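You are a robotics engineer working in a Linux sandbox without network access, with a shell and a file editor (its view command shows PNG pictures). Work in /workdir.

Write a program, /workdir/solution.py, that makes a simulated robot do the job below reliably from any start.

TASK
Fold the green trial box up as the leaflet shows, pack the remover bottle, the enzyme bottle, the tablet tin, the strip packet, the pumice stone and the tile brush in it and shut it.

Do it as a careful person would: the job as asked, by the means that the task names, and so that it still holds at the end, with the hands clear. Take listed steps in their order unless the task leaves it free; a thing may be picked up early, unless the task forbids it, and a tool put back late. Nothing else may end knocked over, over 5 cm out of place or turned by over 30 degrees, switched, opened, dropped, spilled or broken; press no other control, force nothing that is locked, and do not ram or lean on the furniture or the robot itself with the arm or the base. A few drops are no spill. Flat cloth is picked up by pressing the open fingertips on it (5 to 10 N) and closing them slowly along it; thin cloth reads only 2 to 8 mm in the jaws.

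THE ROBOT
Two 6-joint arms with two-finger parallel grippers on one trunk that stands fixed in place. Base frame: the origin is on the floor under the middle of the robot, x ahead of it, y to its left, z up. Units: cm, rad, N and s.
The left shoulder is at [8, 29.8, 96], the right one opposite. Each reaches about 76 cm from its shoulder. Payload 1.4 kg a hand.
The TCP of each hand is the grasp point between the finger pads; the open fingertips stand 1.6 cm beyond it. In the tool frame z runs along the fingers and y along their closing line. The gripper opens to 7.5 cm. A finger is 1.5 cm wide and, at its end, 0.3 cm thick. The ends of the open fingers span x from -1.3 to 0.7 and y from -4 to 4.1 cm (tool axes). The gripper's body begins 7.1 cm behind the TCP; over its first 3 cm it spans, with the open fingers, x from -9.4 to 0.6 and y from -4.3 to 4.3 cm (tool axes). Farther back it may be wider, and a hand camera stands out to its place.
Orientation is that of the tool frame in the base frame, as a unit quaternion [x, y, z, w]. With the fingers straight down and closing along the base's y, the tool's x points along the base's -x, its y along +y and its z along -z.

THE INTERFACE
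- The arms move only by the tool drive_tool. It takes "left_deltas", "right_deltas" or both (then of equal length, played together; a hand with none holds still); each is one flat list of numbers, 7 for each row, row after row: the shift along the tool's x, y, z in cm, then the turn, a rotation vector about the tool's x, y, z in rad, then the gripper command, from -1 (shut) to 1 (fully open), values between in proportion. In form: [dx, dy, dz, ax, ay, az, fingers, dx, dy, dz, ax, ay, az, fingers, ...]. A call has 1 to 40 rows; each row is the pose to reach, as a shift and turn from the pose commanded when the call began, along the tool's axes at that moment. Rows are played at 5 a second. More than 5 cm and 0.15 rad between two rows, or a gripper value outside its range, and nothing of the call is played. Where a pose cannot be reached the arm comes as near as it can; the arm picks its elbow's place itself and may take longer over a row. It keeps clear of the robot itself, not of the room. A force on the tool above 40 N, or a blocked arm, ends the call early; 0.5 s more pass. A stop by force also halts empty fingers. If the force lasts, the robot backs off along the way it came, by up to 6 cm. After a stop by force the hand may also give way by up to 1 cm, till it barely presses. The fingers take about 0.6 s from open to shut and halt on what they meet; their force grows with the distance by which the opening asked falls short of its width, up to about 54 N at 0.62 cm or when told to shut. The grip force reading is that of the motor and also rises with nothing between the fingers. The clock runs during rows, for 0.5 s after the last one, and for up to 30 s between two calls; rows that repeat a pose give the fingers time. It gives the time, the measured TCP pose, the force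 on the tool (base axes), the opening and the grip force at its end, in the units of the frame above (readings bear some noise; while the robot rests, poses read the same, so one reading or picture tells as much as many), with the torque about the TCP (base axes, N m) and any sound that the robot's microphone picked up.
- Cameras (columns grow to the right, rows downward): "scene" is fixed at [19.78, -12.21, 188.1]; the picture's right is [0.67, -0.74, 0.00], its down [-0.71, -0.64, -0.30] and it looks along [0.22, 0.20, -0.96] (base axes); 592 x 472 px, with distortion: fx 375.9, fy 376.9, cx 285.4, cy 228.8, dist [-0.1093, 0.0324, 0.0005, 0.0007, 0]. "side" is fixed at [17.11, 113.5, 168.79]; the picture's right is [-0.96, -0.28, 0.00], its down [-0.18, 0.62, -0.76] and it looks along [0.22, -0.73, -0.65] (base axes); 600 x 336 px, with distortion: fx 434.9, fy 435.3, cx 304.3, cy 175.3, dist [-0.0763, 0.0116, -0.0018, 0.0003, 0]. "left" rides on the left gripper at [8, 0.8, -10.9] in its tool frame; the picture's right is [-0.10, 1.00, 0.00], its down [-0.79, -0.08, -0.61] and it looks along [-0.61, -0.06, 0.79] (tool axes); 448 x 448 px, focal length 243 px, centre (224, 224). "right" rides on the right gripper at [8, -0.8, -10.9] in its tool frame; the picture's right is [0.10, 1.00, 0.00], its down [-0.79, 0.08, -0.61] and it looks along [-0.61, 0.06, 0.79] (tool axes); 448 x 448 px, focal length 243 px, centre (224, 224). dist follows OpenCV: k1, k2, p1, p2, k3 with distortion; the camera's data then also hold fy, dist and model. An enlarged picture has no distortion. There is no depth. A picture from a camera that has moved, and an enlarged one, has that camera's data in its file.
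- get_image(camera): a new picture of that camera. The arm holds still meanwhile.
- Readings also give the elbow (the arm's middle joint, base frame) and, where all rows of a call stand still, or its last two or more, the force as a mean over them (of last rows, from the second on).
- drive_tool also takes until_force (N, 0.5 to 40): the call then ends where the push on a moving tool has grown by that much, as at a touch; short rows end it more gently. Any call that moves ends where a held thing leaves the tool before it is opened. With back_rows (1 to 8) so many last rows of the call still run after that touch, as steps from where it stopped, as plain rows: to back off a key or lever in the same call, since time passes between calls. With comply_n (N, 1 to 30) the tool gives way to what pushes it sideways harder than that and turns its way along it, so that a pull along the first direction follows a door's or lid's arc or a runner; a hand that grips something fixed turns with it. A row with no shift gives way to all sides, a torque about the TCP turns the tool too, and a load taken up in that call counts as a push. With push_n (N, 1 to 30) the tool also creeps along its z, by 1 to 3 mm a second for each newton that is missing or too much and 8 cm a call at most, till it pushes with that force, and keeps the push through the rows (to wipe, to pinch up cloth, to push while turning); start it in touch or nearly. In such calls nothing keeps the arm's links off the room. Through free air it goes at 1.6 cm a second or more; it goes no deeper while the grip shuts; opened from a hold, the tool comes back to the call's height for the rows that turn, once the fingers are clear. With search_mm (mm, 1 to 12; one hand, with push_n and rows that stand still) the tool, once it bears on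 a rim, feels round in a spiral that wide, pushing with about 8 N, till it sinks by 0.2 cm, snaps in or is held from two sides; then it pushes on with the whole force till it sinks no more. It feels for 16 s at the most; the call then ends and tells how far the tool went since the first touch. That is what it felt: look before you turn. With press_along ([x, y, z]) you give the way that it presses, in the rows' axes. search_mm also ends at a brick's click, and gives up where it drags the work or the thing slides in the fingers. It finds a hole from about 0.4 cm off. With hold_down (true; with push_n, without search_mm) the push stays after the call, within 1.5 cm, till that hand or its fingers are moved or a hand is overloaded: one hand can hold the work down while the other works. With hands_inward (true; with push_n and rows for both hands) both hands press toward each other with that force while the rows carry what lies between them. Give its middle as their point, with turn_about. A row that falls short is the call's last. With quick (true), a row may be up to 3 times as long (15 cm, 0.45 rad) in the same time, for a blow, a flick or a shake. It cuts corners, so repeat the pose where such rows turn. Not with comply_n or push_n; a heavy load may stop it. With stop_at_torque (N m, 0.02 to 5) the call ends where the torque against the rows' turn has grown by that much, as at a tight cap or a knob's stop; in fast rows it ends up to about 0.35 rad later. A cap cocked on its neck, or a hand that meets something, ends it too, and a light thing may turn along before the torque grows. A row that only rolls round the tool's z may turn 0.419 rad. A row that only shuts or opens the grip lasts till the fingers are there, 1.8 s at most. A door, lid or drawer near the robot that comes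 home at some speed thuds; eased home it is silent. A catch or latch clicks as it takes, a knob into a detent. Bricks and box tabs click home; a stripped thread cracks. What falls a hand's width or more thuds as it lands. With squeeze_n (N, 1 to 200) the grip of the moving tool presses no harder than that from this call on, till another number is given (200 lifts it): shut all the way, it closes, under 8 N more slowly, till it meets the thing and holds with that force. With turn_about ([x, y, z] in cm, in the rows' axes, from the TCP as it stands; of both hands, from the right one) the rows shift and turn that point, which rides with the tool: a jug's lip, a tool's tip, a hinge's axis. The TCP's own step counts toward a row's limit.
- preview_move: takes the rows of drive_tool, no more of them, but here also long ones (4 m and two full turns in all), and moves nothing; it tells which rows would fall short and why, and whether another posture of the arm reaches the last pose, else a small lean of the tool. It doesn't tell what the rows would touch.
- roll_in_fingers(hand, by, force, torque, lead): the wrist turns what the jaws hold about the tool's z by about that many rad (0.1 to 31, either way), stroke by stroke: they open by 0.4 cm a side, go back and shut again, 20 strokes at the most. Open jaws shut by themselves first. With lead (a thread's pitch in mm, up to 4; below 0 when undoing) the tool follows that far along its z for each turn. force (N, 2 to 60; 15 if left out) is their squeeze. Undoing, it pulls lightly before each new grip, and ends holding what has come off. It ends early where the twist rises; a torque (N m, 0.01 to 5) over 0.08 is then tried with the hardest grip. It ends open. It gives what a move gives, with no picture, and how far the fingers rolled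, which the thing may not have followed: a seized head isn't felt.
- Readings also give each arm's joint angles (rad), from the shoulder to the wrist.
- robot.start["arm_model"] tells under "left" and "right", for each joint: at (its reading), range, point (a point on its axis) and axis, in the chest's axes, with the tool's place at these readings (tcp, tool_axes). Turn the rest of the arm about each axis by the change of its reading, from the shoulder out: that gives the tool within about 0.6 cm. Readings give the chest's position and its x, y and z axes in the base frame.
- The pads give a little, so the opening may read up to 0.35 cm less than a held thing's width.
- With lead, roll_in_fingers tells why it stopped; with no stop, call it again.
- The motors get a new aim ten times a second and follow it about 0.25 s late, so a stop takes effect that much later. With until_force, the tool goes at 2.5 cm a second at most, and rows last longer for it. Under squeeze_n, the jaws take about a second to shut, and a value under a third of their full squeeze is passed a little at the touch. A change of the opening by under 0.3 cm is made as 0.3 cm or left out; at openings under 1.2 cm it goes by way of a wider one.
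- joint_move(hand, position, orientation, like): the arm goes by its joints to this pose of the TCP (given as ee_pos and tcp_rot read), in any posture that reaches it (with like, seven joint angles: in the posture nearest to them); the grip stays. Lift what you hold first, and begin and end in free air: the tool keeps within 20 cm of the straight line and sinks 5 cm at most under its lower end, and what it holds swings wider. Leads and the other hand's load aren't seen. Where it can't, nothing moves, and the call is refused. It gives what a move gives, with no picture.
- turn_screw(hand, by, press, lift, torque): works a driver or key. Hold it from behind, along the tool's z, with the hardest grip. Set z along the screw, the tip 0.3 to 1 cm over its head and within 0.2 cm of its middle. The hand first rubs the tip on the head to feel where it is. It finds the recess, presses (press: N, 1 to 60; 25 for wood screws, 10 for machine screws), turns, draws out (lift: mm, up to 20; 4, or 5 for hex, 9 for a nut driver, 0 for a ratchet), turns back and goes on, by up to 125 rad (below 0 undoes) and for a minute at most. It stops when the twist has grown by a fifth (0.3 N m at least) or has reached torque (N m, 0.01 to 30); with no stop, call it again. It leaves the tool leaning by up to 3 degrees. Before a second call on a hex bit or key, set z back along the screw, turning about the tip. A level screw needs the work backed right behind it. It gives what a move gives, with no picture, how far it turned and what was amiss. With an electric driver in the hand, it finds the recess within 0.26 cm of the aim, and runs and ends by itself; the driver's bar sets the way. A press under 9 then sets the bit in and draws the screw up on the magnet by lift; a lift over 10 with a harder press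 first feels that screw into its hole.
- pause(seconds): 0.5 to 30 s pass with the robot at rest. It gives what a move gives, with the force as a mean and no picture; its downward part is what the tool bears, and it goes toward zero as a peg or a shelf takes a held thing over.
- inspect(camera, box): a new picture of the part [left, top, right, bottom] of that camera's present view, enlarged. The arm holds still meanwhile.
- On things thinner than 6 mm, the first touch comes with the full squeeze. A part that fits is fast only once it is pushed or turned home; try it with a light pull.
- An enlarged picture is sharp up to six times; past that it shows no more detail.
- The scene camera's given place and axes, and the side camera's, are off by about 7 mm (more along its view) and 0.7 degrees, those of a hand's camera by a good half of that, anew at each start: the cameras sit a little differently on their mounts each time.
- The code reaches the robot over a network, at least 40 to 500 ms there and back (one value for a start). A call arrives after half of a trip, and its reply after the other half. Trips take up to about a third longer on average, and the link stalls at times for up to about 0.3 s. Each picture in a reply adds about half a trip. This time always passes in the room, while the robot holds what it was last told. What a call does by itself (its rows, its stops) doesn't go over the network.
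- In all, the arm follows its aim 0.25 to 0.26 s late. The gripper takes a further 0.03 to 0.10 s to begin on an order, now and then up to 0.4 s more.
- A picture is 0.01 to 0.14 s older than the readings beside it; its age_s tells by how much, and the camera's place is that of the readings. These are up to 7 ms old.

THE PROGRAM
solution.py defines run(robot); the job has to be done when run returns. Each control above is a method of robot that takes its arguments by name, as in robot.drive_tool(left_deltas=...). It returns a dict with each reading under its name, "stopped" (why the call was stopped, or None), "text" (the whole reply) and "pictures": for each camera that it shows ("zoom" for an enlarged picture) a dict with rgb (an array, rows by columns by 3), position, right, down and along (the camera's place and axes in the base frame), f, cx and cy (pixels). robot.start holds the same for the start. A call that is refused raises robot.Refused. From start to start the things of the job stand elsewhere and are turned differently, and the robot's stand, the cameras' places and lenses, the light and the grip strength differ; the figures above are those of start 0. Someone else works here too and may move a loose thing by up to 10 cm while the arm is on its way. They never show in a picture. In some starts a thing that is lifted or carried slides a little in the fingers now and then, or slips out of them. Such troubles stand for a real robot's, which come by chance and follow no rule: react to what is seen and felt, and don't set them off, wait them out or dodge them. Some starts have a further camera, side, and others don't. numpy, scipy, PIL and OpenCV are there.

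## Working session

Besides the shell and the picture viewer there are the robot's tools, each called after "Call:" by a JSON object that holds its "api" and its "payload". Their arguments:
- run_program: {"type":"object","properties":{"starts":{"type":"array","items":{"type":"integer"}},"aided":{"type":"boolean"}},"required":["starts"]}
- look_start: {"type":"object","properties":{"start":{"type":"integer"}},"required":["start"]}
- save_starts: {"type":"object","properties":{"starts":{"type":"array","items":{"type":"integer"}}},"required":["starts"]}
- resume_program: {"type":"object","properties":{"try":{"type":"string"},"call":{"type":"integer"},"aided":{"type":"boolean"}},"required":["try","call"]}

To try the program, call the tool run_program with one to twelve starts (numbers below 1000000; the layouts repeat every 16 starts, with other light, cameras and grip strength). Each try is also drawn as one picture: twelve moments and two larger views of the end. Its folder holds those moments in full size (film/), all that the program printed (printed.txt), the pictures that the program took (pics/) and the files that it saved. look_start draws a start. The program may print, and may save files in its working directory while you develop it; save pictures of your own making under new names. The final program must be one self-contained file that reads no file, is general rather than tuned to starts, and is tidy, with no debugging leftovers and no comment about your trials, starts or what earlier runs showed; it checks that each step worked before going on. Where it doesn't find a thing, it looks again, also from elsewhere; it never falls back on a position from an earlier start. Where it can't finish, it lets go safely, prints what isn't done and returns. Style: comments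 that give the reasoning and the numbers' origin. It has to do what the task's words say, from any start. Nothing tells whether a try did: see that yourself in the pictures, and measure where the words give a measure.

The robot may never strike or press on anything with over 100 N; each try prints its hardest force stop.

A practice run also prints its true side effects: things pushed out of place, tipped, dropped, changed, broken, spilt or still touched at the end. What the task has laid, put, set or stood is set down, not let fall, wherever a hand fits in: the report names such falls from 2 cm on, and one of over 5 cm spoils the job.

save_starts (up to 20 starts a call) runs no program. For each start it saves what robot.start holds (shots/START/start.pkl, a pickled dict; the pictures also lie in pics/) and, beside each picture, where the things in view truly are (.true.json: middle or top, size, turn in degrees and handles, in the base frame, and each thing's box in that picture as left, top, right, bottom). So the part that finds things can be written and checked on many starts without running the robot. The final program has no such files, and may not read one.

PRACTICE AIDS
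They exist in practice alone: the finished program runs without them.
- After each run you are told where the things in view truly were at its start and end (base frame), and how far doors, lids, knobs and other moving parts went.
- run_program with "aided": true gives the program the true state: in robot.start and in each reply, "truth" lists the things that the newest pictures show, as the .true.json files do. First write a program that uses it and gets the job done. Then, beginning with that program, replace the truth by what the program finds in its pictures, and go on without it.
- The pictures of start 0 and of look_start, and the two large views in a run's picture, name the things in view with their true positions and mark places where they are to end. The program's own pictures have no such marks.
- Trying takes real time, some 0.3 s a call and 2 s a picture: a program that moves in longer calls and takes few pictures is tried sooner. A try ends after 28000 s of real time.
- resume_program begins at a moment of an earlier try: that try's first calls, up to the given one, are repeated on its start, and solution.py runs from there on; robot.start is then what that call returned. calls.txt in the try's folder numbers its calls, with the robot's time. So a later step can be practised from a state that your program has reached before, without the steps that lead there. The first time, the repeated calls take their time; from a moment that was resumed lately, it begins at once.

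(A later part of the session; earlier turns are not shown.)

```bash
cd /workdir && cat rig.py
```

```text
from vis import *

NO_FORCE = np.zeros(6)
PARK = np.array([-0.8, 0.1, 1.6, 1.3, 1.57, 0.0])


Body = namedtuple("Body", "centres aimed radii slack")
Choice = namedtuple("Choice", "result score margin swept")
NO_CHOICE = Choice(None, -99, -99, None)
ARM_GAP = 1.2


def mutual_gap(a, b):
    return (np.minimum(cdist(a.centres, b.centres), cdist(a.aimed, b.aimed)) - a.radii[:, None] - b.radii).min()


class Hand(Arm):
    def __init__(self, name, start):
        super().__init__(start["arm_model"][name], np.array(start["chest position"]))
        self.name = name
        self.side = 1 if name == "left" else -1
        self.lag_middle = np.array([0, -2, -3, 1, 0, 0]) / 1000
        self.lag_half = np.array([5.5, 27, 16, 11, 13, 13]) / 1000
        self.backlash = np.array([3, 1, 0.5, 1, 2, 1.5]) / 1000
        self.way = np.zeros(6)
        self.q = np.array(start[name + "_joint angles"])[JOINTS]
        self.goal, self.sent = self.q.copy(), self.q.copy()
        self.opening = self.width = start[name + "_width"]
        self.force, self.felt = NO_FORCE, np.zeros(3)
        self.set_error(np.zeros(18))
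        view = View(start["pictures"][name])
        R = Rotation.from_quat(start[name + "_tcp_rot"]).as_matrix()
        self.mount = R.T @ (view.p - start[name + "_ee_pos"]), R.T @ view.R
        self.shots = []

    def set_error(self, x):
        self.error = np.array(x)
        self.base_turn, self.camera_turn = rotmat(x[6:9]), rotmat(x[15:18])
        self.base_shift = self.points[0] - self.base_turn @ self.points[0] + x[9:12]

    def true_chain(self, q):
        p, R, points, axes = self.chain(q + self.error[:6])
        B = self.base_turn
        return B @ p + self.base_shift, B @ R, points @ B.T + self.base_shift, axes @ B.T

    def pose(self, q):
        return self.true_chain(q)[:2]

    def ik(self, p, R):
        q = self.inverse(self.base_turn.T @ (p - self.base_shift), self.base_turn.T @ R)
        return None if q is None else q - self.error[:6]

    def links_now(self):
        return self.q - self.way * self.backlash

    def now(self):
        return self.pose(self.links_now())

    def camera(self, q):
        p, R = self.pose(q)
        return p + R @ (self.mount[0] + self.error[12:15]), R @ self.mount[1] @ self.camera_turn

    def push(self, q, load):
        """How far the joints' aims must lie beyond q for the tool to exert this force (N) and moment about the TCP (N cm)."""
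        if not load.any():
            return 0.0
        p, _, points, axes = self.true_chain(q)
        return (cross(axes, p - points) @ load[:3] + axes @ load[3:]) / 100 / STIFFNESS

    def hardness(self, q):
        """Upright stiffness at the TCP (N/cm): the higher, the more the joints' friction upsets a light touch."""
        p, _, points, axes = self.true_chain(q)
        J = cross(axes, p - points).T
        return np.linalg.inv(J / (100 * STIFFNESS) @ J.T)[2, 2]

    def body(self, q, width, force=NO_FORCE):
        """The arm's spheres where they truly are, and where the controller takes its aim to be."""
        aim = q + self.push(q, force)
        (centres, radii), (aimed, _) = spheres(self.true_chain(q), width), spheres(self.chain(aim), width)
        stops = min(np.minimum(a - self.limits[:, 0], self.limits[:, 1] - a).min() for a in (q, aim)) - 0.03
        return Body(centres, aimed, radii, min(20 * stops, plate_gap(aimed, radii) - 0.9, plate_gap(centres, radii) + 0.3))

    def body_now(self):
        return self.body(self.goal, self.opening, self.force)


class Frame:
    """Axes that lie on the table."""

    def __init__(self, x=0.0, y=0.0, yaw=0.0):
        self.place(x, y, yaw)

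    def place(self, x, y, yaw):
        self.p, self.yaw, self.R = np.array([x, y, TABLE]), yaw, turn(UP, yaw)

    def at(self, *place):
        return self.p + self.R @ np.array(place, float)

    def local(self, points):
        return (points - self.p) @ self.R


def panel_cloud(outline, spacing=0.9):
    polygon = np.array(outline, np.float32)
    lo, hi = polygon.min(0), polygon.max(0)
    grid = [(u, v) for u in np.linspace(lo[0], hi[0], int((hi[0] - lo[0]) / spacing) + 2)
            for v in np.linspace(lo[1], hi[1], int((hi[1] - lo[1]) / spacing) + 2)]
    return np.array([(u, v, 0) for u, v in grid if cv2.pointPolygonTest(polygon, (float(u), float(v)), True) > -0.2])


PANEL_CLOUDS = {name: panel_cloud(panel[3]) for name, panel in PANELS.items()}


class Box(Frame):
    def __init__(self, x, y, yaw, angles={}):
        super().__init__(x, y, yaw)
        self.angles = dict(angles)

    def seen_from(self, view):
        return view.R.T @ self.R, view.R.T @ (self.p - view.p)

    def cloud(self, names=PANELS):
        poses = panel_poses(self.angles)
        return np.vstack([PANEL_CLOUDS[n] @ poses[n][0].T + poses[n][1] for n in names]) @ self.R.T + self.p


class To:
    """A waypoint: where a point of the tool is to be, the tool's orientation, its opening and the force it exerts."""

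    def __init__(self, hand, place, R, point, width, force, rows):
        self.hand, self.place, self.R, self.point = hand, place, R, point
        self.width, self.force, self.rows = width, np.r_[force, cross(R @ point, force)], rows

    def joints(self):
        return self.hand.ik(self.place - self.R @ self.point, self.R)


def tip_corners(width):
    return np.array([(x, s * (width / 2 + t), TIP) for x in (-0.85, 0.65) for t in (0, 0.3) for s in (1, -1)])


def lowest(R, width):
    """The fingertip's corner that is nearest the table, in the tool frame."""
    C = tip_corners(width)
    return C[np.argmin(C @ R[2])]


class Finger:
    """A point of a hand, steered in a frame on the table."""

    def __init__(self, hand, frame, R, width=0.0, point=None):
        self.hand, self.frame, self.R, self.width = hand, frame, R, width
        self.point = lowest(R, width) if point is None else np.array(point, float)
        self.level = 0.0

    def to(self, place, force=(0, 0, 0), rows=1, R=None, width=None, point=None):
        F = self.frame
        return To(self.hand, F.at(*place) + self.level * UP, F.R @ (self.R if R is None else R),
                  self.point if point is None else np.array(point, float), self.width if width is None else width,
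                  F.R @ np.array(force, float), rows)

    def where(self, point=None):
        p, R = self.hand.now()
        return self.frame.local(p + R @ (self.point if point is None else point)) - self.level * UP


class Cloud:
    def __init__(self, *parts):
        self.tree = cKDTree(np.vstack([*parts, [0, 0, -1000]]))

    def gap(self, centres, radii):
        return (self.tree.query(centres, distance_upper_bound=12)[0] - radii).min()


class Rig:
    def __init__(self, robot):
        self.robot = robot
        self.hands = {h: Hand(h, robot.start) for h in HANDS}
        self.left, self.right = self.hands["left"], self.hands["right"]
        self.left.other, self.right.other = self.right, self.left
        self.fixed = {c: View(p) for c, p in robot.start["pictures"].items() if c not in HANDS}
        self.box, self.holder, self.obstacles = None, None, {}

    def read(self, reply):
        self.reply = reply
        for h, hand in self.hands.items():
            hand.q = np.array(reply[h + "_joint angles"])[JOINTS]
            hand.width = reply[h + "_width"]
            hand.felt = np.array(reply.get(h + "_mean force", reply[h + "_wrist_force"]))

    def pause(self, seconds):
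        self.read(self.robot.pause(seconds=seconds))

    def play(self, paths, rest=2, dither=0, period=1, **options):
        """paths: hand -> rows of (joint angles, opening, force)."""
        count = max(map(len, paths.values())) + rest
        rows = {}
        for hand, path in paths.items():
            last, way = hand.links_now(), hand.way
            rows[hand] = [(hand.sent, hand.opening, hand.goal, hand.way, hand.force)]
            for k, (q, width, force) in enumerate(path + [path[-1]] * (count - len(path))):
                way = np.clip(way + (q - last) / 0.002, -1, 1)
                shake = dither * (-1) ** (k // period) * (k < count - 1) * np.array([1, 1, -1, 1, 1, 1])
                sent = q + hand.lag_middle + (shake if dither else way) * hand.lag_half + way * hand.backlash + hand.push(q, force)
                rows[hand].append((np.clip(sent, hand.limits[:, 0] + 0.005, hand.limits[:, 1] - 0.005), width, q, way, force))
                last = q
        fine = {hand: [] for hand in rows}
        for k in range(count):
            parts = 1
            for hand, r in rows.items():
                (p0, R0), (p1, R1) = hand.chain(r[k][0])[:2], hand.chain(r[k + 1][0])[:2]
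                parts = max(parts, int(max(np.linalg.norm(p1 - p0) / 4.6, np.linalg.norm(rotvec(R0.T @ R1)) / 0.14)) + 1)
            for hand, r in rows.items():
                fine[hand] += [tuple(a + (b - a) * i / parts for a, b in zip(r[k], r[k + 1])) for i in range(1, parts + 1)]
        for first in range(0, len(fine[hand]), 40):
            deltas = {}
            for hand, r in fine.items():
                p0, R0 = hand.chain(hand.sent)[:2]
                flat = []
                for row in r[first:first + 40]:
                    p, R = hand.chain(row[0])[:2]
                    flat += [*(R0.T @ (p - p0)), *rotvec(R0.T @ R), np.clip(row[1] / 3.75 - 1, -1, 1)]
                deltas[hand.name + "_deltas"] = [float(x) for x in flat]
            reply = self.robot.drive_tool(**deltas, **options)
            self.read(reply)
            short = [f"{k}: {v}" for k, v in reply.items() if "out of reach" in k]
            for hand, r in fine.items():
                hand.sent, hand.opening, hand.goal, hand.way, hand.force = r[first:first + 40][-1]
            if reply["stopped"] or short:
                log("STOP", reply["stopped"], short, [(round(mutual_gap(h.body_now(), h.other.body_now()), 1), round(h.body_now().slack, 1)) for h in fine])
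                if reply["stopped"]:
                    for hand in fine:
                        hand.sent, hand.goal, hand.force = hand.q.copy(), hand.q.copy(), NO_FORCE
                raise Trouble(reply["stopped"] or "a pose was out of reach")

    def line(self, hand, waypoints, speed):
        (p, R), width, force, point, rows = hand.pose(hand.goal), hand.opening, hand.force, waypoints[0].point, []
        place = p + R @ point
        for w in waypoints:
            spin = rotvec(R.T @ w.R)
            n = max(w.rows, int(np.ceil(max(np.linalg.norm(w.place - place), 12 * np.linalg.norm(spin)) / (speed / 5) - 1e-6)))
            for t in np.arange(1, n + 1) / n:
                r = R @ rotmat(t * spin)
                q = hand.ik(place + t * (w.place - place) - r @ (point + t * (w.point - point)), r)
                if q is None or (q < hand.limits[:, 0] - 0.05).any() or (q > hand.limits[:, 1] + 0.05).any():
                    raise Trouble(f"the {hand.name} arm can't reach {np.round(w.place, 1)}")
                rows.append((q, width + t * (w.width - width), force + t * (w.force - force)))
            place, R, width, force, point = w.place, w.R, w.width, w.force, w.point
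        return rows

    def move(self, *waypoints, speed=8.0, **options):
        """Straight lines through the waypoints of one or both hands; speed in cm/s."""
        ways = {}
        for w in waypoints:
            ways.setdefault(w.hand, []).append(w)
        self.play({hand: self.line(hand, w, speed) for hand, w in ways.items()}, **options)

    def swing(self, routes, width):
        """Move in joint space through free air; routes: hand -> joint angles to pass through."""
        paths = {}
        for hand, stops in routes.items():
            path, last = paths.setdefault(hand, []), hand.goal
            for q in stops:
                n = int(np.max(np.abs(q - last) / [.09, .09, .1, .13, .13, .135])) + 1
                steps = np.arange(1, n + 1) / n
                if q is stops[-1]:
                    steps = 1 - (1 - np.arange(1, n + 4) / (n + 3)) ** 1.5
                path += [(last + t * (q - last), width, NO_FORCE) for t in steps]
                last = q
        self.play(paths, rest=2)

    def surroundings(self):
        return Cloud(*self.obstacles.values(), *([self.box.cloud()] if self.box else []))

    def travel(self, hand, q, width=None):
        """Swing to q by the first of several routes that keeps clear of everything."""
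        width = hand.opening if width is None else width
        wide = max(width, hand.opening)
        cloud, other = self.surroundings(), hand.other.body_now()

        def gaps(q):
            centres, _, radii, slack = body = hand.body(q, wide)
            return np.array([cloud.gap(centres, radii), (centres[:, 2] - radii).min() - TABLE, mutual_gap(body, other) - 1, slack + 1.5])

        ends = [(end, np.minimum(gaps(end) - 0.3, 2.0)) for end in (hand.goal, q)]

        def shortfall(stops, enough):
            worst = 0.0
            for a, b in zip([hand.goal] + stops, stops):
                for t in np.linspace(0, 1, int(np.abs(b - a).max() / 0.05) + 2)[1:]:
                    at = a + t * (b - a)
                    need = np.minimum(*(least + 5 * np.abs(at - end).max() for end, least in ends))
                    worst = max(worst, (np.minimum(need, 2.0) - gaps(at)).max())
                    if worst > enough:
                        return worst
            return worst

        def lifted(q, height, back):
            p, R = hand.pose(q)
            above = hand.ik(p + height * UP - back * R[:, 2], R)
            return [] if above is None else [np.clip(above, hand.limits[:, 0] + 0.06, hand.limits[:, 1] - 0.06)]

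        def routes():
            yield []
            rng = np.random.default_rng(0)
            high = (hand.goal + q) / 2 * [1, 0, 0, 0, 0.5, 1] + [0, 0.05, 1.5, 1.0, 0.785, 0]
            for middle in [[], [high]] + [[high + rng.normal(0, [.4, .2, .3, .4, .3, .3])] for _ in range(25)]:
                for height, back in ((3, 3), (8, 0), (2, 8), (15, 0)):
                    yield lifted(hand.goal, height, back) + middle + lifted(q, height, back)

        best = 1e9, None
        for via in routes():
            best = min(best, (shortfall(via + [q], best[0]), via + [q]), key=lambda b: b[0])
            if best[0] <= 0:
                break
        log("   travel", hand.name, q, "vias", len(best[1]) - 1, "short", round(best[0], 1))
        if best[0] > 2.0:
            raise Trouble(f"the {hand.name} arm has no free way")
        self.swing({hand: best[1]}, width)

    def go(self, waypoint):
        q = waypoint.joints()
        if q is None or waypoint.hand.body(q, waypoint.width).slack < -1:
            raise Trouble(f"the {waypoint.hand.name} arm can't reach {np.round(waypoint.place, 1)}")
        other = waypoint.hand.other
        if not (self.holder and self.holder.hand is other) and mutual_gap(waypoint.hand.body(q, waypoint.width), other.body_now()) < 6:
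            self.park(other)
        self.travel(waypoint.hand, q, waypoint.width)

    def park(self, hand):
        self.travel(hand, PARK)

    def look(self, camera, box=None):
        reply = self.robot.get_image(camera=camera) if box is None else self.robot.inspect(camera=camera, box=[int(b) for b in box])
        view = View(next(iter(reply["pictures"].values())))
        if camera in HANDS:
            view.q = self.hands[camera].links_now()
            view.p, view.R = self.hands[camera].camera(view.q)
        else:
            view.p, view.R = self.fixed[camera].p, self.fixed[camera].R
        view.camera = camera
        return view

    def zoom(self, camera, points, margin=6):
        whole = self.fixed[camera]
        px = whole.project(points)
        size = np.array(whole.rgb.shape[1::-1])
        return self.look(camera, [*np.clip(px.min(0) - margin, 0, size - 20), *np.clip(px.max(0) + margin, 20, size)])


class Site:
    """What a step's hands have to keep clear of: the walls may be touched by the fingers only."""

    def __init__(self, obstacles, walls=(), other=None):
        self.obstacles, self.walls, self.other = Cloud(*obstacles), Cloud(*walls), other

    def rate(self, cost, result, waypoints):
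        """The least room (cm) that these waypoints leave to stops, plate, table and obstacles, and what that is worth."""
        least, bodies = 9.0, []
        for w in waypoints:
            q = w.joints()
            if q is None:
                return NO_CHOICE
            centres, _, radii, slack = body = w.hand.body(q, w.width, w.force)
            least = min(least, slack, (centres[8:, 2] - radii[8:]).min() - TABLE - 0.3)
            if least > -1.5:
                least = min(least, self.obstacles.gap(centres, radii) - 0.5, self.walls.gap(centres[8:], radii[8:]),
                            mutual_gap(body, self.other) - ARM_GAP if self.other else 9)
            if least <= -1.5:
                return NO_CHOICE
            bodies.append(body)
        swept = Body(*(np.concatenate(part) for part in list(zip(*bodies))[:3]), least)
        return Choice(result, worth(least) - cost, least, swept)

    def rank(self, options):
        """options: (cost, result, waypoints)."""
        return sorted((c for c in (self.rate(*o) for o in options) if c.result is not None), key=lambda c: -c.score)

    def choose(self, options):
        best = NO_CHOICE
        for option in sorted(options, key=lambda o: o[0]):
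            if -option[0] <= best.score:
                break
            best = max(best, self.rate(*option), key=lambda c: c.score)
        return best


def worth(margin):
    return -2 * max(1.5 - margin, 0) - 8 * max(-margin, 0)


def pair(firsts, seconds, cost=lambda a, b: 0):
    """The best two choices, one of each ranked list, that keep clear of each other."""
    best = NO_CHOICE
    for a in firsts:
        for b in seconds:
            if a.score + b.score <= best.score:
                break
            score = a.score + b.score - cost(a.result, b.result)
            if score > best.score:
                gap = mutual_gap(a.swept, b.swept) - ARM_GAP
                if gap > -1 and score + worth(gap) > best.score:
                    best = Choice((a.result, b.result), score + worth(gap), min(a.margin, b.margin, gap), None)
    return best
```

```bash
cd /workdir && cat fold.py calib.py
```

```text
from calib import *

SIDES = {1: "far", -1: "near"}


def leaning(azimuth, tilt, spin):
    """Tool orientation with the hand leaning tilt degrees toward azimuth; spin 0 puts the camera on that side too."""
    return turn(UP, rad(azimuth)) @ turn(V, rad(tilt)) @ turn(UP, rad(spin)) @ frame(-UP, -V)


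def ramp(out, lean, slant, flip):
    """Tool orientation with one pad facing the box as a ramp; slant leans the hand along the edge, camera first."""
    tilt = turn(np.cross(UP, out), rad(lean))
    return frame(tilt @ turn(out, -flip * rad(slant)) @ -UP, tilt @ out * flip)


class Arc:
    """A fingertip's way round a crease: angles (degrees) count from out toward over; radii is a table of (angle, radius)."""

    def __init__(self, hinge, out, over, *radii):
        self.hinge, self.out, self.over, self.radii = hinge, out, over, np.array(radii).T

    def ray(self, angle):
        return np.cos(rad(angle)) * self.out + np.sin(rad(angle)) * self.over

    def at(self, angle, beyond=0.0):
        return self.hinge + (np.interp(angle, *self.radii) + beyond) * self.ray(angle)

    def angle(self, place):
        d = place - self.hinge
        return 90 + np.degrees(np.arctan2(-d @ self.out, d @ self.over))


def sweep(rig, finger, arc, goal, force, most, step=14):
    """Push a panel round its crease. Each aim lies just ahead of where the finger has really got to, and the push grows while it lags."""
    angle, more, stuck = arc.angle(finger.where()), 0.0, 0
    while angle < goal - 3 and stuck < 2:
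        aim = min(angle + step, goal)
        rig.move(finger.to(arc.at(aim), force(angle) + more * arc.ray(angle + 90)), rest=1)
        last, angle = angle, arc.angle(finger.where())
        log("    sweep %.0f more %.1f" % (angle, more), finger.where() - arc.at(angle), finger.hand.felt, (finger.hand.sent - finger.hand.q)[3:5])
        stuck += more >= most and angle < last + 2
        more = np.clip(more + 2.5 * (0.7 - (angle - last) / (aim - last)), -2, most)
    return angle


def raised(box, *stages):
    """Points of the panels that stand off the table, now and at these further stages of folding."""
    points = np.vstack([Box(*box.p[:2], box.yaw, {**box.angles, **stage}).cloud() for stage in ({}, *stages)])
    return points[points[:, 2] > TABLE + 0.7]


def holders(rig, hand, box, spots, force, walls):
    """Ranked ways for this hand to press the box down at one of the spots."""
    def options():
        for azimuth, tilt, spin in product(range(0, 360, 45), (10, 22, 34, 46), (-100, -50, 0, 50, 100)):
            finger = Finger(hand, box, leaning(azimuth, tilt, spin))
            for u, v in spots:
                press = finger.to((u, v, 0.3), force)
                q = press.joints()
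                give = 1 if q is None else np.abs(hand.push(q, press.force)[3:]).max()
                if give < 0.18:
                    yield (tilt / 40) ** 2 + abs(spin) / 300 + 5 * give, (finger, np.array([u, v, 0.0]), force), [press]
    return Site([*rig.obstacles.values(), walls]).rank(options())


def hold(rig, finger, spot, force):
    rig.go(finger.to(spot + 5 * UP))
    rig.move(finger.to(spot + UP), finger.to(spot + 0.2 * UP, rows=3), finger.to(spot + 0.2 * UP, force, 4))
    rig.holder = finger
    log("  hold", finger.hand.name, spot, finger.where() - spot, finger.hand.felt)


def let_go(rig):
    if rig.holder:
        finger, rig.holder = rig.holder, None
        place = finger.where()
        rig.move(finger.to(place, rows=3), finger.to(place + 5 * UP))


def with_holder(rig, hand, workers, spots, force, walls, keep=True):
    """The best of these ways for one hand to work while the other holds the box down, which it then does."""
    if keep and rig.holder and rig.holder.hand is hand.other:
        choice = pair(workers, [Choice(rig.holder, 0, 9, hand.other.body_now())])
        if choice.margin > 0:
            return choice.result[0]
    let_go(rig)
    choice = pair(workers, holders(rig, hand.other, rig.box, spots, force, walls))
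    log("PLAN", hand.name, len(workers), round(choice.score, 1), round(choice.margin, 1))
    if choice.result is None:
        raise Trouble("the hands find no room")
    hold(rig, *choice.result[1])
    return choice.result[0]


def touch_down(rig, finger, place):
    rig.go(finger.to(place + 4 * UP))
    rig.move(finger.to(place + UP), finger.to(place - 0.2 * UP, rows=4), finger.to(place - 0.2 * UP, -3 * UP, 2))
    finger.level += finger.where()[2]


def pry(rig, finger, edge, out, push, rise):
    touch_down(rig, finger, edge + 0.8 * out)
    log("  down", finger.where() - edge, "level", round(finger.level, 2))
    low = edge + 0.4 * rise * UP
    rig.move(finger.to(edge, -0.3 * push * out - 2 * UP, 3), finger.to(edge, -push * out - 2 * UP, 3), finger.to(edge, -push * out, 3),
             finger.to(edge + rise * UP, -push * out, 12), finger.to(low, -0.6 * push * out, 4), finger.to(low, rows=3), finger.to(low + 1.2 * out))
    rig.move(finger.to(edge + 0.8 * out, -2 * UP, 5))


def side_arc(hinge, out):
    return Arc(hinge, out, UP, (0, 4.95), (22, 4.75), (55, 4.6), (80, 4.1), (140, 4.2))


def side_workers(rig, hand, box, s):
    out = s * U

    def options():
        for v, slant, flip, lean in product((7, 3.5, 0, -3.5, -7), (0, 15, 30, 42), (1, -1), (18, 12)):
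            finger, hinge = Finger(hand, box, ramp(out, lean, slant, flip), 7.5), 10.15 * out + v * V
            q, arc = finger.to(hinge + 5.15 * out).joints(), side_arc(hinge, out)
            if q is not None:
                yield hand.hardness(q) / 3 + (18 - lean) / 6, (finger, hinge), \
                    [finger.to(hinge + 6.2 * out), finger.to(hinge + 5.15 * out, -12 * out), *(finger.to(arc.at(a), 4.5 * arc.ray(a + 90)) for a in (60, 100, 140))]
    return Site(rig.obstacles.values(), [raised(box)]).rank(options())


def plan_side(rig, box, s):
    name, best = SIDES[s], NO_CHOICE
    walls = raised(box, {name: 60}, {name: 100}, {name: 135})
    for hand in rig.hands.values():
        workers = side_workers(rig, hand, box, s)
        if workers:
            spots = [(-s * u, -hand.side * v) for u in (2, 6) for v in (6, 2, -2)]
            best = max(best, pair(workers, holders(rig, hand.other, box, spots, 7 * s * U - 20 * UP, walls),
                                  lambda worker, holder: abs(worker[1][1] - holder[1][1]) / 6), key=lambda c: c.score)
            log('PLAN', hand.name, len(workers), round(best.score, 1), round(best.margin, 1), best.result and [(r[1], r[0].R[:, 2]) for r in best.result])
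    return best


def raise_side(rig, finger, hinge, out):
    arc = side_arc(hinge, out)
    rig.move(finger.to(arc.at(0), -2 * UP, 4), finger.to(arc.at(0), -8 * out - 2 * UP, 3),
             *(finger.to(arc.at(a), -push * out + 2 * UP, 3) for a, push in ((8, 8), (18, 8), (30, 6))))
    sweep(rig, finger, arc, 150, lambda a: 4 * arc.ray(a + 90) - np.interp(a, (30, 60), (3, 0)) * arc.ray(a), 5)
    rig.pause(8)
    rig.move(*(finger.to(arc.at(a), rows=2) for a in range(130, 60, -15)), finger.to(hinge + 3 * out + 8 * UP))


def fold_side(rig, s):
    (finger, hinge), holder = plan_side(rig, rig.box, s).result
    out = s * U
    hold(rig, *holder)
    pry(rig, finger, hinge + 5.15 * out, out, 12, 2.8)
    raise_side(rig, finger, hinge, out)
    rig.box.angles[SIDES[s]] = 80
    let_go(rig)


def plan_carry(rig, s, target):
    box = rig.box

    def options():
        for hand, v, slant, flip in product(rig.hands.values(), (-4, 0, 4), (0, 20), (1, -1)):
            R, grip = ramp(s * U, 0, slant, flip), np.array([10.15 * s, v, 3.4])
            here, there = Finger(hand, box, R, 4.0, (0, 0, 0)), Finger(hand, target, R, 4.0, (0, 0, 0))
            yield abs(v) / 10 + slant / 50, (here, there, grip), [here.to(grip + 0.5 * s * U), here.to(grip + 5 * UP), there.to(grip), there.to(grip + 5 * UP)]
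    return Site(rig.obstacles.values()).choose(options())


def carry_box(rig, s, target):
    choice = plan_carry(rig, s, target)
    here, there, grip = choice.result
    log("carry", here.hand.name, grip, round(choice.margin, 1))
    lean = 0.6 * s * U
    rig.go(here.to(grip + lean + 5 * UP))
    rig.move(here.to(grip + lean), here.to(grip, width=0, rows=5))
    log("  gripped", here.hand.width)
    rig.move(there.to(grip + 0.2 * UP, width=0), there.to(grip, width=0), speed=5)
    rig.box.place(*target.p[:2], target.yaw)
    rig.move(there.to(grip + lean, rows=4), there.to(grip + lean + 5 * UP))


def pad_side(R, out):
    """Which finger (the sign of the tool's y) lies toward out."""
    return np.sign(R[:, 1] @ out)


def overhang(R, side, direction, height):
    """How far a finger stands out from its pad's end in a level direction, up to this height above it."""
    edges = np.array([(x, side * y, -1) for x in (-1, 0) for y in (0, 0.27)]) @ R.T
    corners = np.array([(x, side * y, 0) for x in (-0.75, 0.75) for y in (0, 0.3)]) @ R.T
    return (corners @ direction).max() + height * max(0, (edges @ direction / np.maximum(edges[:, 2], 0.1)).max())


def fold_ear(rig, s, e):
    box, side, out = rig.box, SIDES[s], s * U
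    name, hand = side + (" back ear" if e > 0 else " front ear"), rig.left if e > 0 else rig.right
    hinge = np.array([s * (10.15 + 1.8 / np.tan(rad(box.angles[side]))), 8.8 * e, 1.8])
    arc, start = Arc(hinge, e * V, -out, (0, 4.2), (60, 4.2), (100, 3.8)), box.angles.get(name, 0) - 25

    def place(finger, angle):
        ahead = arc.ray(angle + 90)
        return arc.at(angle) - overhang(finger.R, pad_side(finger.R, out), ahead, 3.2) * ahead

    def options():
        for lean, slant, flip, twist in product((0, 8), (0, 15, 30), (1, -1), (-20, 0, 20)):
            R = turn(UP, rad(twist)) @ ramp(out, lean, slant, flip)
            finger = Finger(hand, box, R, 7.5, (-0.1, 3.75 * pad_side(R, out), TIP))
            cost = sum(overhang(R, pad_side(R, out), arc.ray(a + 90), 3.2) for a in (0, 0, 0, 25, 50, 100, 155))
            yield cost / 2, finger, [finger.to(place(finger, a)) for a in (start, 45, 100, 155)]
    walls = raised(box, {name: 90})
    finger = with_holder(rig, hand, Site(rig.obstacles.values(), [walls]).rank(options()), [(0, -14 * e), (-4, -14 * e)], -12 * UP, walls)
    log("ear", name, finger.R[:, 0], finger.R[:, 2])
    rig.go(finger.to(place(finger, start) + 5 * UP))
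    rig.move(finger.to(place(finger, start)), *(finger.to(place(finger, a), arc.ray(a + 90)) for a in np.linspace(start + 20, 155, 10)), rest=12)
    log("  at", finger.where() - place(finger, 155), hand.felt)
    rig.move(*(finger.to(place(finger, a)) for a in (135, 115, 95, 75)), finger.to(place(finger, 70) + 5.5 * UP))
    box.angles[name] = 90


def raise_end(rig, e):
    """Front wall (e = -1) or back wall (e = 1), by the blank's outer edge."""
    box, out = rig.box, e * V
    name, hand, length, bite = ("back", rig.left, 26.97, 3.0) if e > 0 else ("front", rig.right, 10.87, 1.2)

    def options():
        for u, slant, flip, lean in product((0, -2.5, 2.5), (0, 15, 30), (1, -1), (18, 12)):
            finger, hinge = Finger(hand, box, ramp(out, lean, slant, flip), 7.5), 9.15 * out + u * U
            arc = Arc(hinge, out, UP, (0, length - 0.2), (30, length - 0.55 * bite), (65, length - bite), (90, length - 1.2 * bite))
            q = finger.to(hinge + length * out).joints()
            if q is not None:
                yield hand.hardness(q) / 3 + (18 - lean) / 6, (finger, arc), \
                    [finger.to(arc.at(0, 1.3)), finger.to(arc.at(0), -8 * out), *(finger.to(arc.at(a)) for a in (30, 60, 97))]
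    walls = raised(box, {name: 45}, {name: 90})
    finger, arc = with_holder(rig, hand, Site(rig.obstacles.values(), [raised(box)]).rank(options()),
                              [(u, -4 * e) for u in (-3, 0, 3)], 4 * out - 18 * UP, walls, keep=False)
    log("end", name, arc.hinge, finger.R[:, 0], finger.R[:, 2])
    pry(rig, finger, arc.hinge + length * out, out, 8, 0.27 * length)
    log("  pried", LOOK[0](name))
    rig.move(finger.to(arc.at(0), -2 * UP, 4), finger.to(arc.at(0), -4 * out - 2 * UP, 2),
             *(finger.to(arc.at(a), -push * out + UP, 3) for a, push in ((6, 4), (14, 4), (25, 3.5))))
    force = 22 / length
    sweep(rig, finger, arc, 100, lambda a: force * (arc.ray(a + 90) - np.interp(a, (25, 55), (1, 0)) * arc.ray(a)), 2, step=18)
    log("  up", LOOK[0](name))
    rig.pause(4)
    rig.move(*(finger.to(arc.at(a)) for a in (85, 70, 55, 42)), finger.to(arc.at(42, bite + 2.5)))
    box.angles[name] = 52


LOOK = [lambda name: None]


def roll_over(rig):
    box, hand = rig.box, rig.right
    arc = Arc(-9.15 * V, -V, UP, (0, 9.6))
    course = [(*arc.at(a)[1:], 3, 20, 2.3 * arc.ray(a + 90)) for a in (60, 75, 90)]
    course += [(-7.2, 9.2, 5, 15, (0, 3.5, -2)), (-5.6, 7.8, 6, 8, (0, 2, -3.5)), (-5.0, 5.8, 6, 0, (0, 0, -4.5)),
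               (-5.3, 4.0, 5.6, 0, (0, -1, -5)), (-6.0, 2.8, 4.2, 0, (0, 0, -4)), (-7.2, 2.2, 2.4, 0, (0, 0, -3)), (-8.8, 2.0, 0, 0, (0, 0, -2))]

    def way(u, slant, flip):
        finger = Finger(hand, box, ramp(-V, 0, slant, flip))
        start = box.angles["front"] - 18
        return [finger.to((u, v, z), force, 3, ramp(-V, lean, slant, flip), width, (-0.1, pad_side(finger.R, V) * width / 2, TIP))
                for v, z, width, lean, force in [(*arc.at(start, 3)[1:], 3, 20, (0, 0, 0)), (*arc.at(start)[1:], 3, 20, (0, 0, 0))] + course]

    def options():
        for u, slant, flip in product((0, -2), (0, 12, 24), (1, -1)):
            waypoints = way(u, slant, flip)
            yield abs(u) / 4 + slant / 24, waypoints, waypoints[1::2]
    walls = raised(box, {"front": 90}, {"front": 90, "top": 90})
    waypoints = with_holder(rig, hand, Site(rig.obstacles.values()).rank(options()), [(u, 4) for u in (-3, 0, 3)], -16 * UP, walls)
    rig.go(waypoints[0])
    for w in waypoints[1:]:
        rig.move(w, squeeze_n=20)
        log("  roll", hand.now()[0] + hand.now()[1] @ w.point - w.place, hand.width, hand.felt, LOOK[0]("roll"))
    finger = Finger(hand, box, box.R.T @ waypoints[-1].R, 3.0, (0, 0, TIP))
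    place = finger.where()
    rig.move(finger.to(place, rows=4), finger.to(place + 7 * UP), squeeze_n=200)
    box.angles.update(front=90, top=90, inner=90)
from rig import *


PLAN = np.dstack([*np.meshgrid(np.arange(-30, 120, 0.5), np.arange(-80, 80, 0.5), indexing="ij"), np.full((300, 320), TABLE)])


def match(plan, parts, yaws):
    """Best place (score, x, y, yaw) of a pattern, given as (weight, polygon in cm), in a plan of the table."""
    found = []
    for yaw in np.radians(yaws):
        pattern = np.zeros((161, 161), np.float32)
        for weight, polygon in parts:
            cells = (np.array(polygon)[:, :2] @ turn(UP, yaw)[:2, :2].T)[:, ::-1] * 2 + 80
            cv2.fillPoly(pattern, [np.round(cells).astype(np.int32)], weight)
        score = cv2.matchTemplate(plan.astype(np.float32), pattern, cv2.TM_CCORR) / np.abs(pattern).sum()
        i, j = np.unravel_index(score.argmax(), score.shape)
        found.append((score[i, j], *PLAN[i + 80, j + 80, :2], yaw))
    return max(found)


def oblong(u0, u1, v0, v1):
    return [(u0, v0), (u1, v0), (u1, v1), (u0, v1)]


def find_blank(view):
    green = np.nan_to_num(sample(view.green, view.project(PLAN)))
    parts = [(-1, oblong(-17.5, 17.5, -22.5, 38.5))] + [(1, panel[3]) for panel in PANELS.values()]
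    score, *place = match(1.0 * (green > 0.08) - (green < -0.03), parts, range(-180, 180, 3))
    return score, Box(*place)


def find_room(view, box):
    """The leaflet, as a cloud of points, and the table's near edge."""
    colours = sample(cv2.GaussianBlur(view.rgb.astype(np.float32), (0, 0), 0.8), view.project(PLAN))
    r, g, b = np.moveaxis(np.nan_to_num(colours) + 1, -1, 0)
    beside = (np.abs(PLAN[..., 0] - box.p[0] - 6) < 9) & (np.abs(PLAN[..., 1]) < 55) & (g < r) & (b < 0.9 * r)
    red, green, blue = (np.median(c[beside]) for c in (r, g, b))
    pale, light = (b / r) / (blue / red), g / green
    wood = (np.abs(pale - 1) < 0.09) & (np.abs(g / r / (green / red) - 1) < 0.06) & (light > 0.6)
    paper = (pale > 1.12) & (light > 0.75) & (g < 1.15 * r * green / red + 0.05 * r)
    parts = [(-1, oblong(-3, 4, -27, 27)), (0, oblong(0, 4, -23, 23)), (1, oblong(0.5, 4, -20, 20))]
    score, *place = match((1.0 * paper - wood) * (PLAN[..., 0] > 42) * (PLAN[..., 0] < 85), parts, range(-30, 31, 2))
    across, along = (a.ravel() for a in np.meshgrid(np.arange(-22, 23.0), np.arange(0, 32.0)))
    foot = Frame(*place)
    leaflet = np.column_stack([along * np.sin(rad(32)), across, along * np.cos(rad(32))]) @ foot.R.T + foot.p
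    share = wood[:, np.abs(PLAN[0, :, 1]) < 55].mean(1)
    x = PLAN[:, 0, 0]
    steps = [share[i + 1:i + 7].mean() - share[i - 6:i].mean() if 8 < x[i] < 36 else -1 for i in range(len(x))]
    return score, leaflet, x[np.argmax(steps)]


def fit_box(box, views, free=(), spans=(12, 8, 5, 3, 3), pose=True):
    """Refine the box's place and the free fold angles on its outline in these views."""
    def unpack(x):
        return np.array([x[0], x[1], TABLE]), turn(UP, x[2]), {**box.angles, **dict(zip(free, np.degrees(x[3:])))}

    x = x0 = np.r_[box.p[:2], box.yaw, np.radians([box.angles.get(n, 0.0) for n in free])]
    prior = np.r_[np.array([0.3, 0.3, 30]) * (1 if pose else 1e6), [3.0] * len(free)]
    for span in spans:
        p, R, angles = unpack(x)
        poses, found = panel_poses(angles), []
        for view in views:
            flat, panel, px, n = outline(view, view.R.T @ R, view.R.T @ (p - view.p), poses)
            if len(px):
                off = find_edges(view, px, n, span)
                ok = np.isfinite(off)
                found.append((view, flat[ok], panel[ok], px[ok] + off[ok, None] * n[ok], n[ok]))
        if sum(len(f[1]) for f in found) < 8:
            return None

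        def miss(x):
            p, R, angles = unpack(x)
            poses = panel_poses(angles)
            return np.concatenate([((view.project(rim_points(poses, flat, panel) @ R.T + p) - goal) * n).sum(1)
                                   for view, flat, panel, goal, n in found])

        for _ in range(2):
            r = miss(x)
            J = np.stack([(miss(x + 1e-4 * e) - r) / 1e-4 for e in np.eye(len(x))], 1)
            w = 1 / (1 + (r / max(span / 4, 1)) ** 2)
            H = J.T @ (J * w[:, None]) + np.diag(prior)
            x = x - np.linalg.solve(H, J.T @ (w * r) + prior * (x - x0))
    box.angles = unpack(x)[2]
    box.place(*x[:3])
    return dict(n=len(r), good=int((np.abs(r) < 1.5).sum()), sd=np.sqrt(np.diag(np.linalg.inv(H))))


ERROR_PRIOR = np.r_[[0.04] * 6, 0.008, 0.02, 0.008, 1.5, 0.6, 0.6, [0.4] * 3, [0.006] * 3]


def calibrate(hand):
    def miss(x):
        hand.set_error(x)
        out = [x / ERROR_PRIOR]
        for view, q, X, goal, n in hand.shots:
            p, R = hand.camera(q)
            out.append(((view.lens((X - p) @ R) - goal) * n).sum(1) * 3 / np.sqrt(len(X)))
        return np.concatenate(out)
    fit = least_squares(miss, hand.error, x_scale=ERROR_PRIOR, max_nfev=10)
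    hand.set_error(fit.x)
    return np.sqrt((fit.fun[18:] ** 2).sum() / 9 / len(hand.shots))


def add_shot(hand, view, box):
    fit = pnp(view, *box.seen_from(view), box.angles, spans=(30, 30, 20, 12, 8, 5, 3, 3) if len(hand.shots) < 4 else (15, 12, 8, 5, 3, 3))
    if fit is None or fit["n"] < 35 or fit["inl"] < 0.85:
        log("shot refused", fit and (fit["n"], fit["inl"]))
        return False
    view.rgb = view.green = view.light = None
    hand.shots.append((view, view.q, fit["X"][::2] @ box.R.T + box.p, fit["goal"][::2], fit["nrm"][::2]))
    return True


def survey(rig, hand, count=12):
    box, rng, options = rig.box, np.random.default_rng(1), []
    site = Site([*rig.obstacles.values(), box.cloud()], other=hand.other.body_now())
    for _ in range(1500):
        p = box.at(rng.uniform(-14, 14), rng.uniform(-15, 15) + 6 * hand.side, rng.uniform(9, 18))
        a = rng.uniform(0, 2 * np.pi)
        R = frame([rng.uniform(-.4, .7), rng.uniform(-.7, .7), -1], [np.cos(a), np.sin(a), 0])
        eye, sight = p + R @ [8, 0, -10.9], R @ unit([-.3, 0, .95])
        if sight[2] < -0.5 and np.linalg.norm(eye + sight * (TABLE - eye[2]) / sight[2] - box.at(0, 5, 0)) < 16:
            pose = To(hand, p, R, np.zeros(3), 7.5, np.zeros(3), 1)
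            if site.rate(0, pose, [pose]).margin > 3:
                options.append(pose.joints())
        if len(options) == 50:
            break
    chosen = [min(options, key=lambda q: np.abs(q - [0.6, 0.4, 1.8, 0.8, 1.57, 0]).sum())]
    while len(chosen) < count:
        chosen.append(max(options, key=lambda q: min(np.linalg.norm((q - c) * [2, 2, 2, 1.5, 2, 0.7]) for c in chosen)))
    rms = None
    while chosen:
        rig.travel(hand, chosen.pop(int(np.argmin([np.abs(c - hand.goal).max() for c in chosen]))), 7.5)
        if add_shot(hand, rig.look(hand.name), box):
            rms = calibrate(hand)
    log("CAL", hand.name, len(hand.shots), round(rms, 2), hand.error)
    rig.park(hand)


def place_camera(view, zoomed, box):
    fit = pnp(zoomed, *box.seen_from(zoomed))
    if fit and fit["n"] > 60:
        R = box.R @ fit["R"].T
        log("camera", fit["n"], round(fit["rms"], 2), box.p - R @ fit["t"] - view.p)
        view.R, view.p = R, box.p - R @ fit["t"]


def get_bearings(rig):
    rig.swing({hand: [np.r_[hand.goal[0], PARK[1:]], PARK] for hand in rig.hands.values()}, 7.5)
    view = rig.look("scene")
    score, box = find_blank(view)
    fit_box(box, [view])
    fit_box(box, [rig.zoom("scene", box.cloud(), 10)], spans=(20, 12, 8, 5, 3))
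    rig.box = box
    for camera, whole in rig.fixed.items():
        place_camera(whole, rig.zoom(camera, box.cloud(), 10), box)
    view.p, view.R = rig.fixed["scene"].p, rig.fixed["scene"].R
    found, rig.obstacles["leaflet"], rig.edge = find_room(view, box)
    log("blank", round(score, 2), box.p, np.degrees(box.yaw).round(1), "leaflet", round(found, 2), rig.obstacles["leaflet"][22], "edge", rig.edge)
```

```bash
cd /workdir && cat devh.py dry.py show.sh solution.py; ls runs | tail -30
```

```text
"""development harness: logging, truth, checkpoints"""
import numpy as np, pickle, sys, cv2, time, traceback
import core
np.set_printoptions(precision=2,suppress=True,linewidth=220)
FILE=open('log.txt','w')
def say(*a): print(*a,file=FILE,flush=True)
core.LOG[0]=say
from calib import *
SH={'left side':'near','right side':'far','left back ear':'near back ear','right back ear':'far back ear','left front ear':'near front ear','right front ear':'far front ear',
    'front wall':'front','wall top':'top','inner wall':'inner','back wall':'back','lid':'lid','lid flap':'flap','left lid wing':'near wing','right lid wing':'far wing'}
def short(n): return n.replace('near ','n').replace('far ','f').replace('back ear','BE').replace('front ear','FE')
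TIMES={}
class Proxy:
    def __init__(s,robot,n=0,truth=None):
        s.r=robot; s.n=n; s.start=robot.start; s.Refused=robot.Refused; s.truth=truth or {}; s.note(robot.start)
    def note(s,r):
        for t in r.get('truth',[]) or []:
            n=t['name'].replace('green trial box ',''); s.truth[SH.get(n,n)]=dict(t,seen=s.n)
    def __getattr__(s,name):
        def f(**k):
            s.n+=1; t=time.time(); r=getattr(s.r,name)(**k); s.note(r)
            c=TIMES.setdefault(name,[0,0,0]); c[0]+=1; c[1]+=time.time()-t; now=r.get('t',TIMES.get('t',0)); c[2]+=now-TIMES.get('t',now); TIMES['t']=now
            x=[f'{a}:{b}' for a,b in r.items() if not any(w in a for w in('left_','right_','chest','joints allow','pictures','text','truth','taken','times','stop','out of reach')) and a!='t' and b is not None]
            if x: say('   #',s.n,x)
            return r
        return f
    def state(s):
        b=s.truth.get('green trial box')
        if not b: return ''
        return f"[{s.n}] "+' '.join(f"{short(n)}={t['now']:.0f}"+('' if t['seen']>=s.n-2 else '?') for n,t in sorted(s.truth.items()) if 'now' in t and abs(t['now'])>=2)+f" box {b['centre']} {b['yaw']} t{b['tilt']}"
KEYS='error q sent way goal opening force width lag_middle lag_half'.split()
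def save(name,rig,**extra):
    P=rig.robot; b=rig.box
    pickle.dump(dict(n=P.n,truth=P.truth,box=(*b.p[:2],b.yaw),angles=b.angles,hands={h:{k:getattr(H,k) for k in KEYS} for h,H in rig.hands.items()},
        fixed={c:(v.p,v.R) for c,v in rig.fixed.items()},start=rig.start_no,extra=extra,holder=rig.holder and (rig.holder.hand.name,rig.holder.R),obstacles=rig.obstacles,edge=getattr(rig,'edge',17),bias=getattr(rig,'bias',None)),open(f'st_{name}.pkl','wb')); say('CHECKPOINT',name,P.n)
def leaflet(x,y,yaw=0.017):
    a,b=np.meshgrid(np.arange(-22.5,23,1.),np.arange(0,31.5,1.))
    return np.stack([b.ravel()*np.sin(rad(32)),a.ravel(),b.ravel()*np.cos(rad(32))],1)@turn(UP,yaw).T+[x,y,TABLE]
def item_cloud(t):
    s=np.array(t['size']); g=np.stack(np.meshgrid(*[np.linspace(-a/2,a/2,int(a)+2) for a in s]),-1).reshape(-1,3)
    return g@turn(UP,rad(t['yaw'])).T+t['centre']
ITEMN=['remover bottle','enzyme bottle','tablet tin','strip packet','pumice stone','tile brush']
def load(robot,run,name):
    st=pickle.load(open(f'/workdir/runs/{run}/st_{name}.pkl','rb'))
    class S: start=pickle.load(open(f'/workdir/shots/{st["start"]}/start.pkl','rb'))
    rig=Rig(S); rig.start_no=st['start']; rig.robot=Proxy(robot,st['n'],st['truth']) if robot else None; rig.box=Box(*st['box'],st['angles']); rig.extra=st['extra']; rig.edge=st.get('edge',17)
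    for h,H in rig.hands.items():
        d=st['hands'][h]
        if 'grip' in d: d['opening']=(d.pop('grip')+1)*3.75
        d['force']=np.r_[d['force'],np.zeros(6-len(d['force']))]; H.__dict__.update(d); H.set_error(d['error'])
    for c,(p,R) in st['fixed'].items(): rig.fixed[c].p,rig.fixed[c].R=p,R
    rig.obstacles=st.get('obstacles') or {'leaflet':leaflet(54.5,3.6),**{n:item_cloud(st['truth'][n]) for n in ITEMN}}
    if st.get('holder'): rig.holder=Finger(rig.hands[st['holder'][0]],rig.box,st['holder'][1])
    t=st['truth']['green trial box']
    rig.bias=st.get('bias')
    if rig.bias is None: rig.bias=np.array(st['box'])-[*t['centre'][:2],rad(t['yaw'])]
    return rig
def sync(rig,cams=('scene',),pose=True):
    """take the box's state from the truth (aided runs only)"""
    for c in cams: rig.look(c)
    T=rig.robot.truth; t=T['green trial box']
    if pose: rig.box.place(*(np.array([*t['centre'][:2],rad(t['yaw'])])+rig.bias))
    rig.box.angles={n:T[n]['now'] for n in PANELS if n in T and 'now' in T[n]}
def keep(view,name,box=None,rig=None):
    im=view.rgb[:,:,::-1].copy(); im=np.clip(im*(110/np.median(im)),0,255).astype(np.uint8)
    pickle.dump((view,box,rig.robot.truth if rig else None,{h:(H.q,H.width) for h,H in rig.hands.items()} if rig else None),open(name+'.pkl','wb'))
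    if box is not None:
        for x in outline(view,*box.seen_from(view),panel_poses(box.angles))[2]: cv2.circle(im,tuple(np.round(x).astype(int)),1,(0,0,255),-1)
    cv2.imwrite(name+'.png',im)
def shot(rig,name,c=(0,0,3),half=16,cams=('side',),box=None):
    for cam in cams:
        if cam in HANDS: v=rig.look(cam)
        else: v=rig.zoom(cam,rig.box.at(*c)+half*np.array([[1,0,0],[-1,0,0],[0,1,0],[0,-1,0],[0,0,.5]]),0)
        keep(v,f'{name}_{cam}',box,rig)
    say(name,rig.robot.state())
def hush(): core.LOG[0]=lambda *a: say(*a) if a and a[0]=='STOP' else None
def guard(f):
    def run(robot):
        t=time.time(); say('began',time.strftime('%H:%M:%S'))
        try: f(robot)
        except Exception: say("EXC",[f"{f.name}:{f.lineno}" for f in traceback.extract_tb(sys.exc_info()[2])][1:],repr(sys.exc_info()[1]))
        say('took %.0f s'%(time.time()-t),'calls,real,robot:',{k:np.round(v).tolist() for k,v in TIMES.items()})
    return run
def explain(rig,ways,walls=(),others=()):
    for w in ways:
        q=w.joints()
        if q is None: print('  no ik'); continue
        H=w.hand; c,a,r,sl=b=H.body(q,w.width,w.force)
        print('  q',q,'plate %.1f %.1f'%(plate_gap(c,r),plate_gap(a,r)),'slack %.1f'%sl,'table %.1f'%((c[8:,2]-r[8:]).min()-TABLE),
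          ' '.join('%s %.1f'%(k[:4],Cloud(o).gap(c,r)) for k,o in rig.obstacles.items() if Cloud(o).gap(c,r)<3),'walls %.1f'%Cloud(*walls).gap(c[8:],r[8:]),'other %.1f'%min([mutual_gap(b,o) for o in others]+[99]))
def off(H):
    (p,R),(p2,R2)=H.chain(H.q)[:2],H.chain(H.sent)[:2]
    return f"off {np.linalg.norm(p2-p):.1f} rot {np.linalg.norm(rotvec(R.T@R2)):.2f} dq {H.sent-H.q} F {H.felt.round(1)}"
def ang(rig,*names,cam='right'):
    rig.look(cam); T=rig.robot.truth
    return [T[n]['now'] if n in T and T[n]['seen']==rig.robot.n else None for n in names]
def which(robot):
    import glob
    for s in range(16):
        S=pickle.load(open(f'/workdir/shots/{s}/start.pkl','rb'))
        if np.allclose(S['left_joint angles'],robot.start['left_joint angles'],atol=.01): return s
def begin(robot):
    rig=Rig(Proxy(robot)); rig.start_no=which(robot); return rig
"""dry run of solution.py against a robot that is always where it is told to be"""
import os,sys,pickle,time; os.makedirs('/tmp/dry',exist_ok=True); os.chdir('/tmp/dry'); sys.path.insert(0,'/workdir')
import devh, rig, solution
S=pickle.load(open(f'/workdir/shots/{sys.argv[1] if len(sys.argv)>1 else 10}/start.pkl','rb'))
class Fake:
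    start=S; Refused=Exception
    def reply(s,**k): return {**{a:b for a,b in S.items() if a not in('arm_model','pictures')},'pictures':{}}
    drive_tool=pause=joint_move=reply
    def get_image(s,camera,**k): return {'pictures':{camera:S['pictures'][camera]}}
    inspect=get_image
rig.Rig.read=lambda s,r: setattr(s,'reply',r)
play=rig.Rig.play
def p(s,*a,**k):
    play(s,*a,**k)
    for h in s.hands.values():
        h.q=h.goal+h.way*h.backlash; h.width=h.opening; b=h.body_now(); g=rig.mutual_gap(b,h.other.body_now())
        if b.slack<0 or g<1: devh.say('DRY tight',h.name,round(b.slack,1),round(g,1))
rig.Rig.play=p
import calib; calib.add_shot.__code__=(lambda hand,view,box:True).__code__; calib.calibrate.__code__=(lambda hand:0.0).__code__
devh.sync.__code__=(lambda rig,cams=0,pose=0:None).__code__
t=time.time(); solution.run(Fake()); print(''.join(l for l in open('log.txt') if len(sys.argv)>2 or l.startswith(('EXC','DRY','PLAN')))[:3000],'dry %.0f s'%(time.time()-t))
#!/bin/bash
# show.sh cols scale : log + montage of the pictures saved by the last run
cd /workdir; R=$(ls -d runs/* | tail -1); echo $R; cut -c1-260 $R/log.txt; rm -f v/a.png
F=$(ls -tr $R/*.png | grep -v film.png); [ -n "$F" ] && python3 mont.py v/a.png ${1:-4} ${2:-0.6} $F; true
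import sys; sys.path.insert(0,'/workdir')
from devh import *
from fold import *
@guard
def run(robot):
    rig=begin(robot); hush(); core.LOG[0]=lambda *a: say(*a) if not a[0].startswith('   ') else None
    get_bearings(rig)
    T=rig.robot.truth
    if T: rig.obstacles.update({n:item_cloud(T[n]) for n in ITEMN if n in T}); say([n for n in ITEMN if n not in T],rig.robot.state())
    for h in rig.hands.values(): survey(rig,h)
    save('cal',rig)
025_start10
026_start10
027_start10
028_start10
029_start10
030_start10
031_start10
032_start10
033_start10
034_start10
035_start10
036_start10
037_start10
038_start10
039_start10
040_start10
041_start10
042_start10
043_start0
043_start1
043_start11
043_start12
043_start13
043_start15
043_start2
043_start3
043_start4
043_start5
043_start6
043_start8
```

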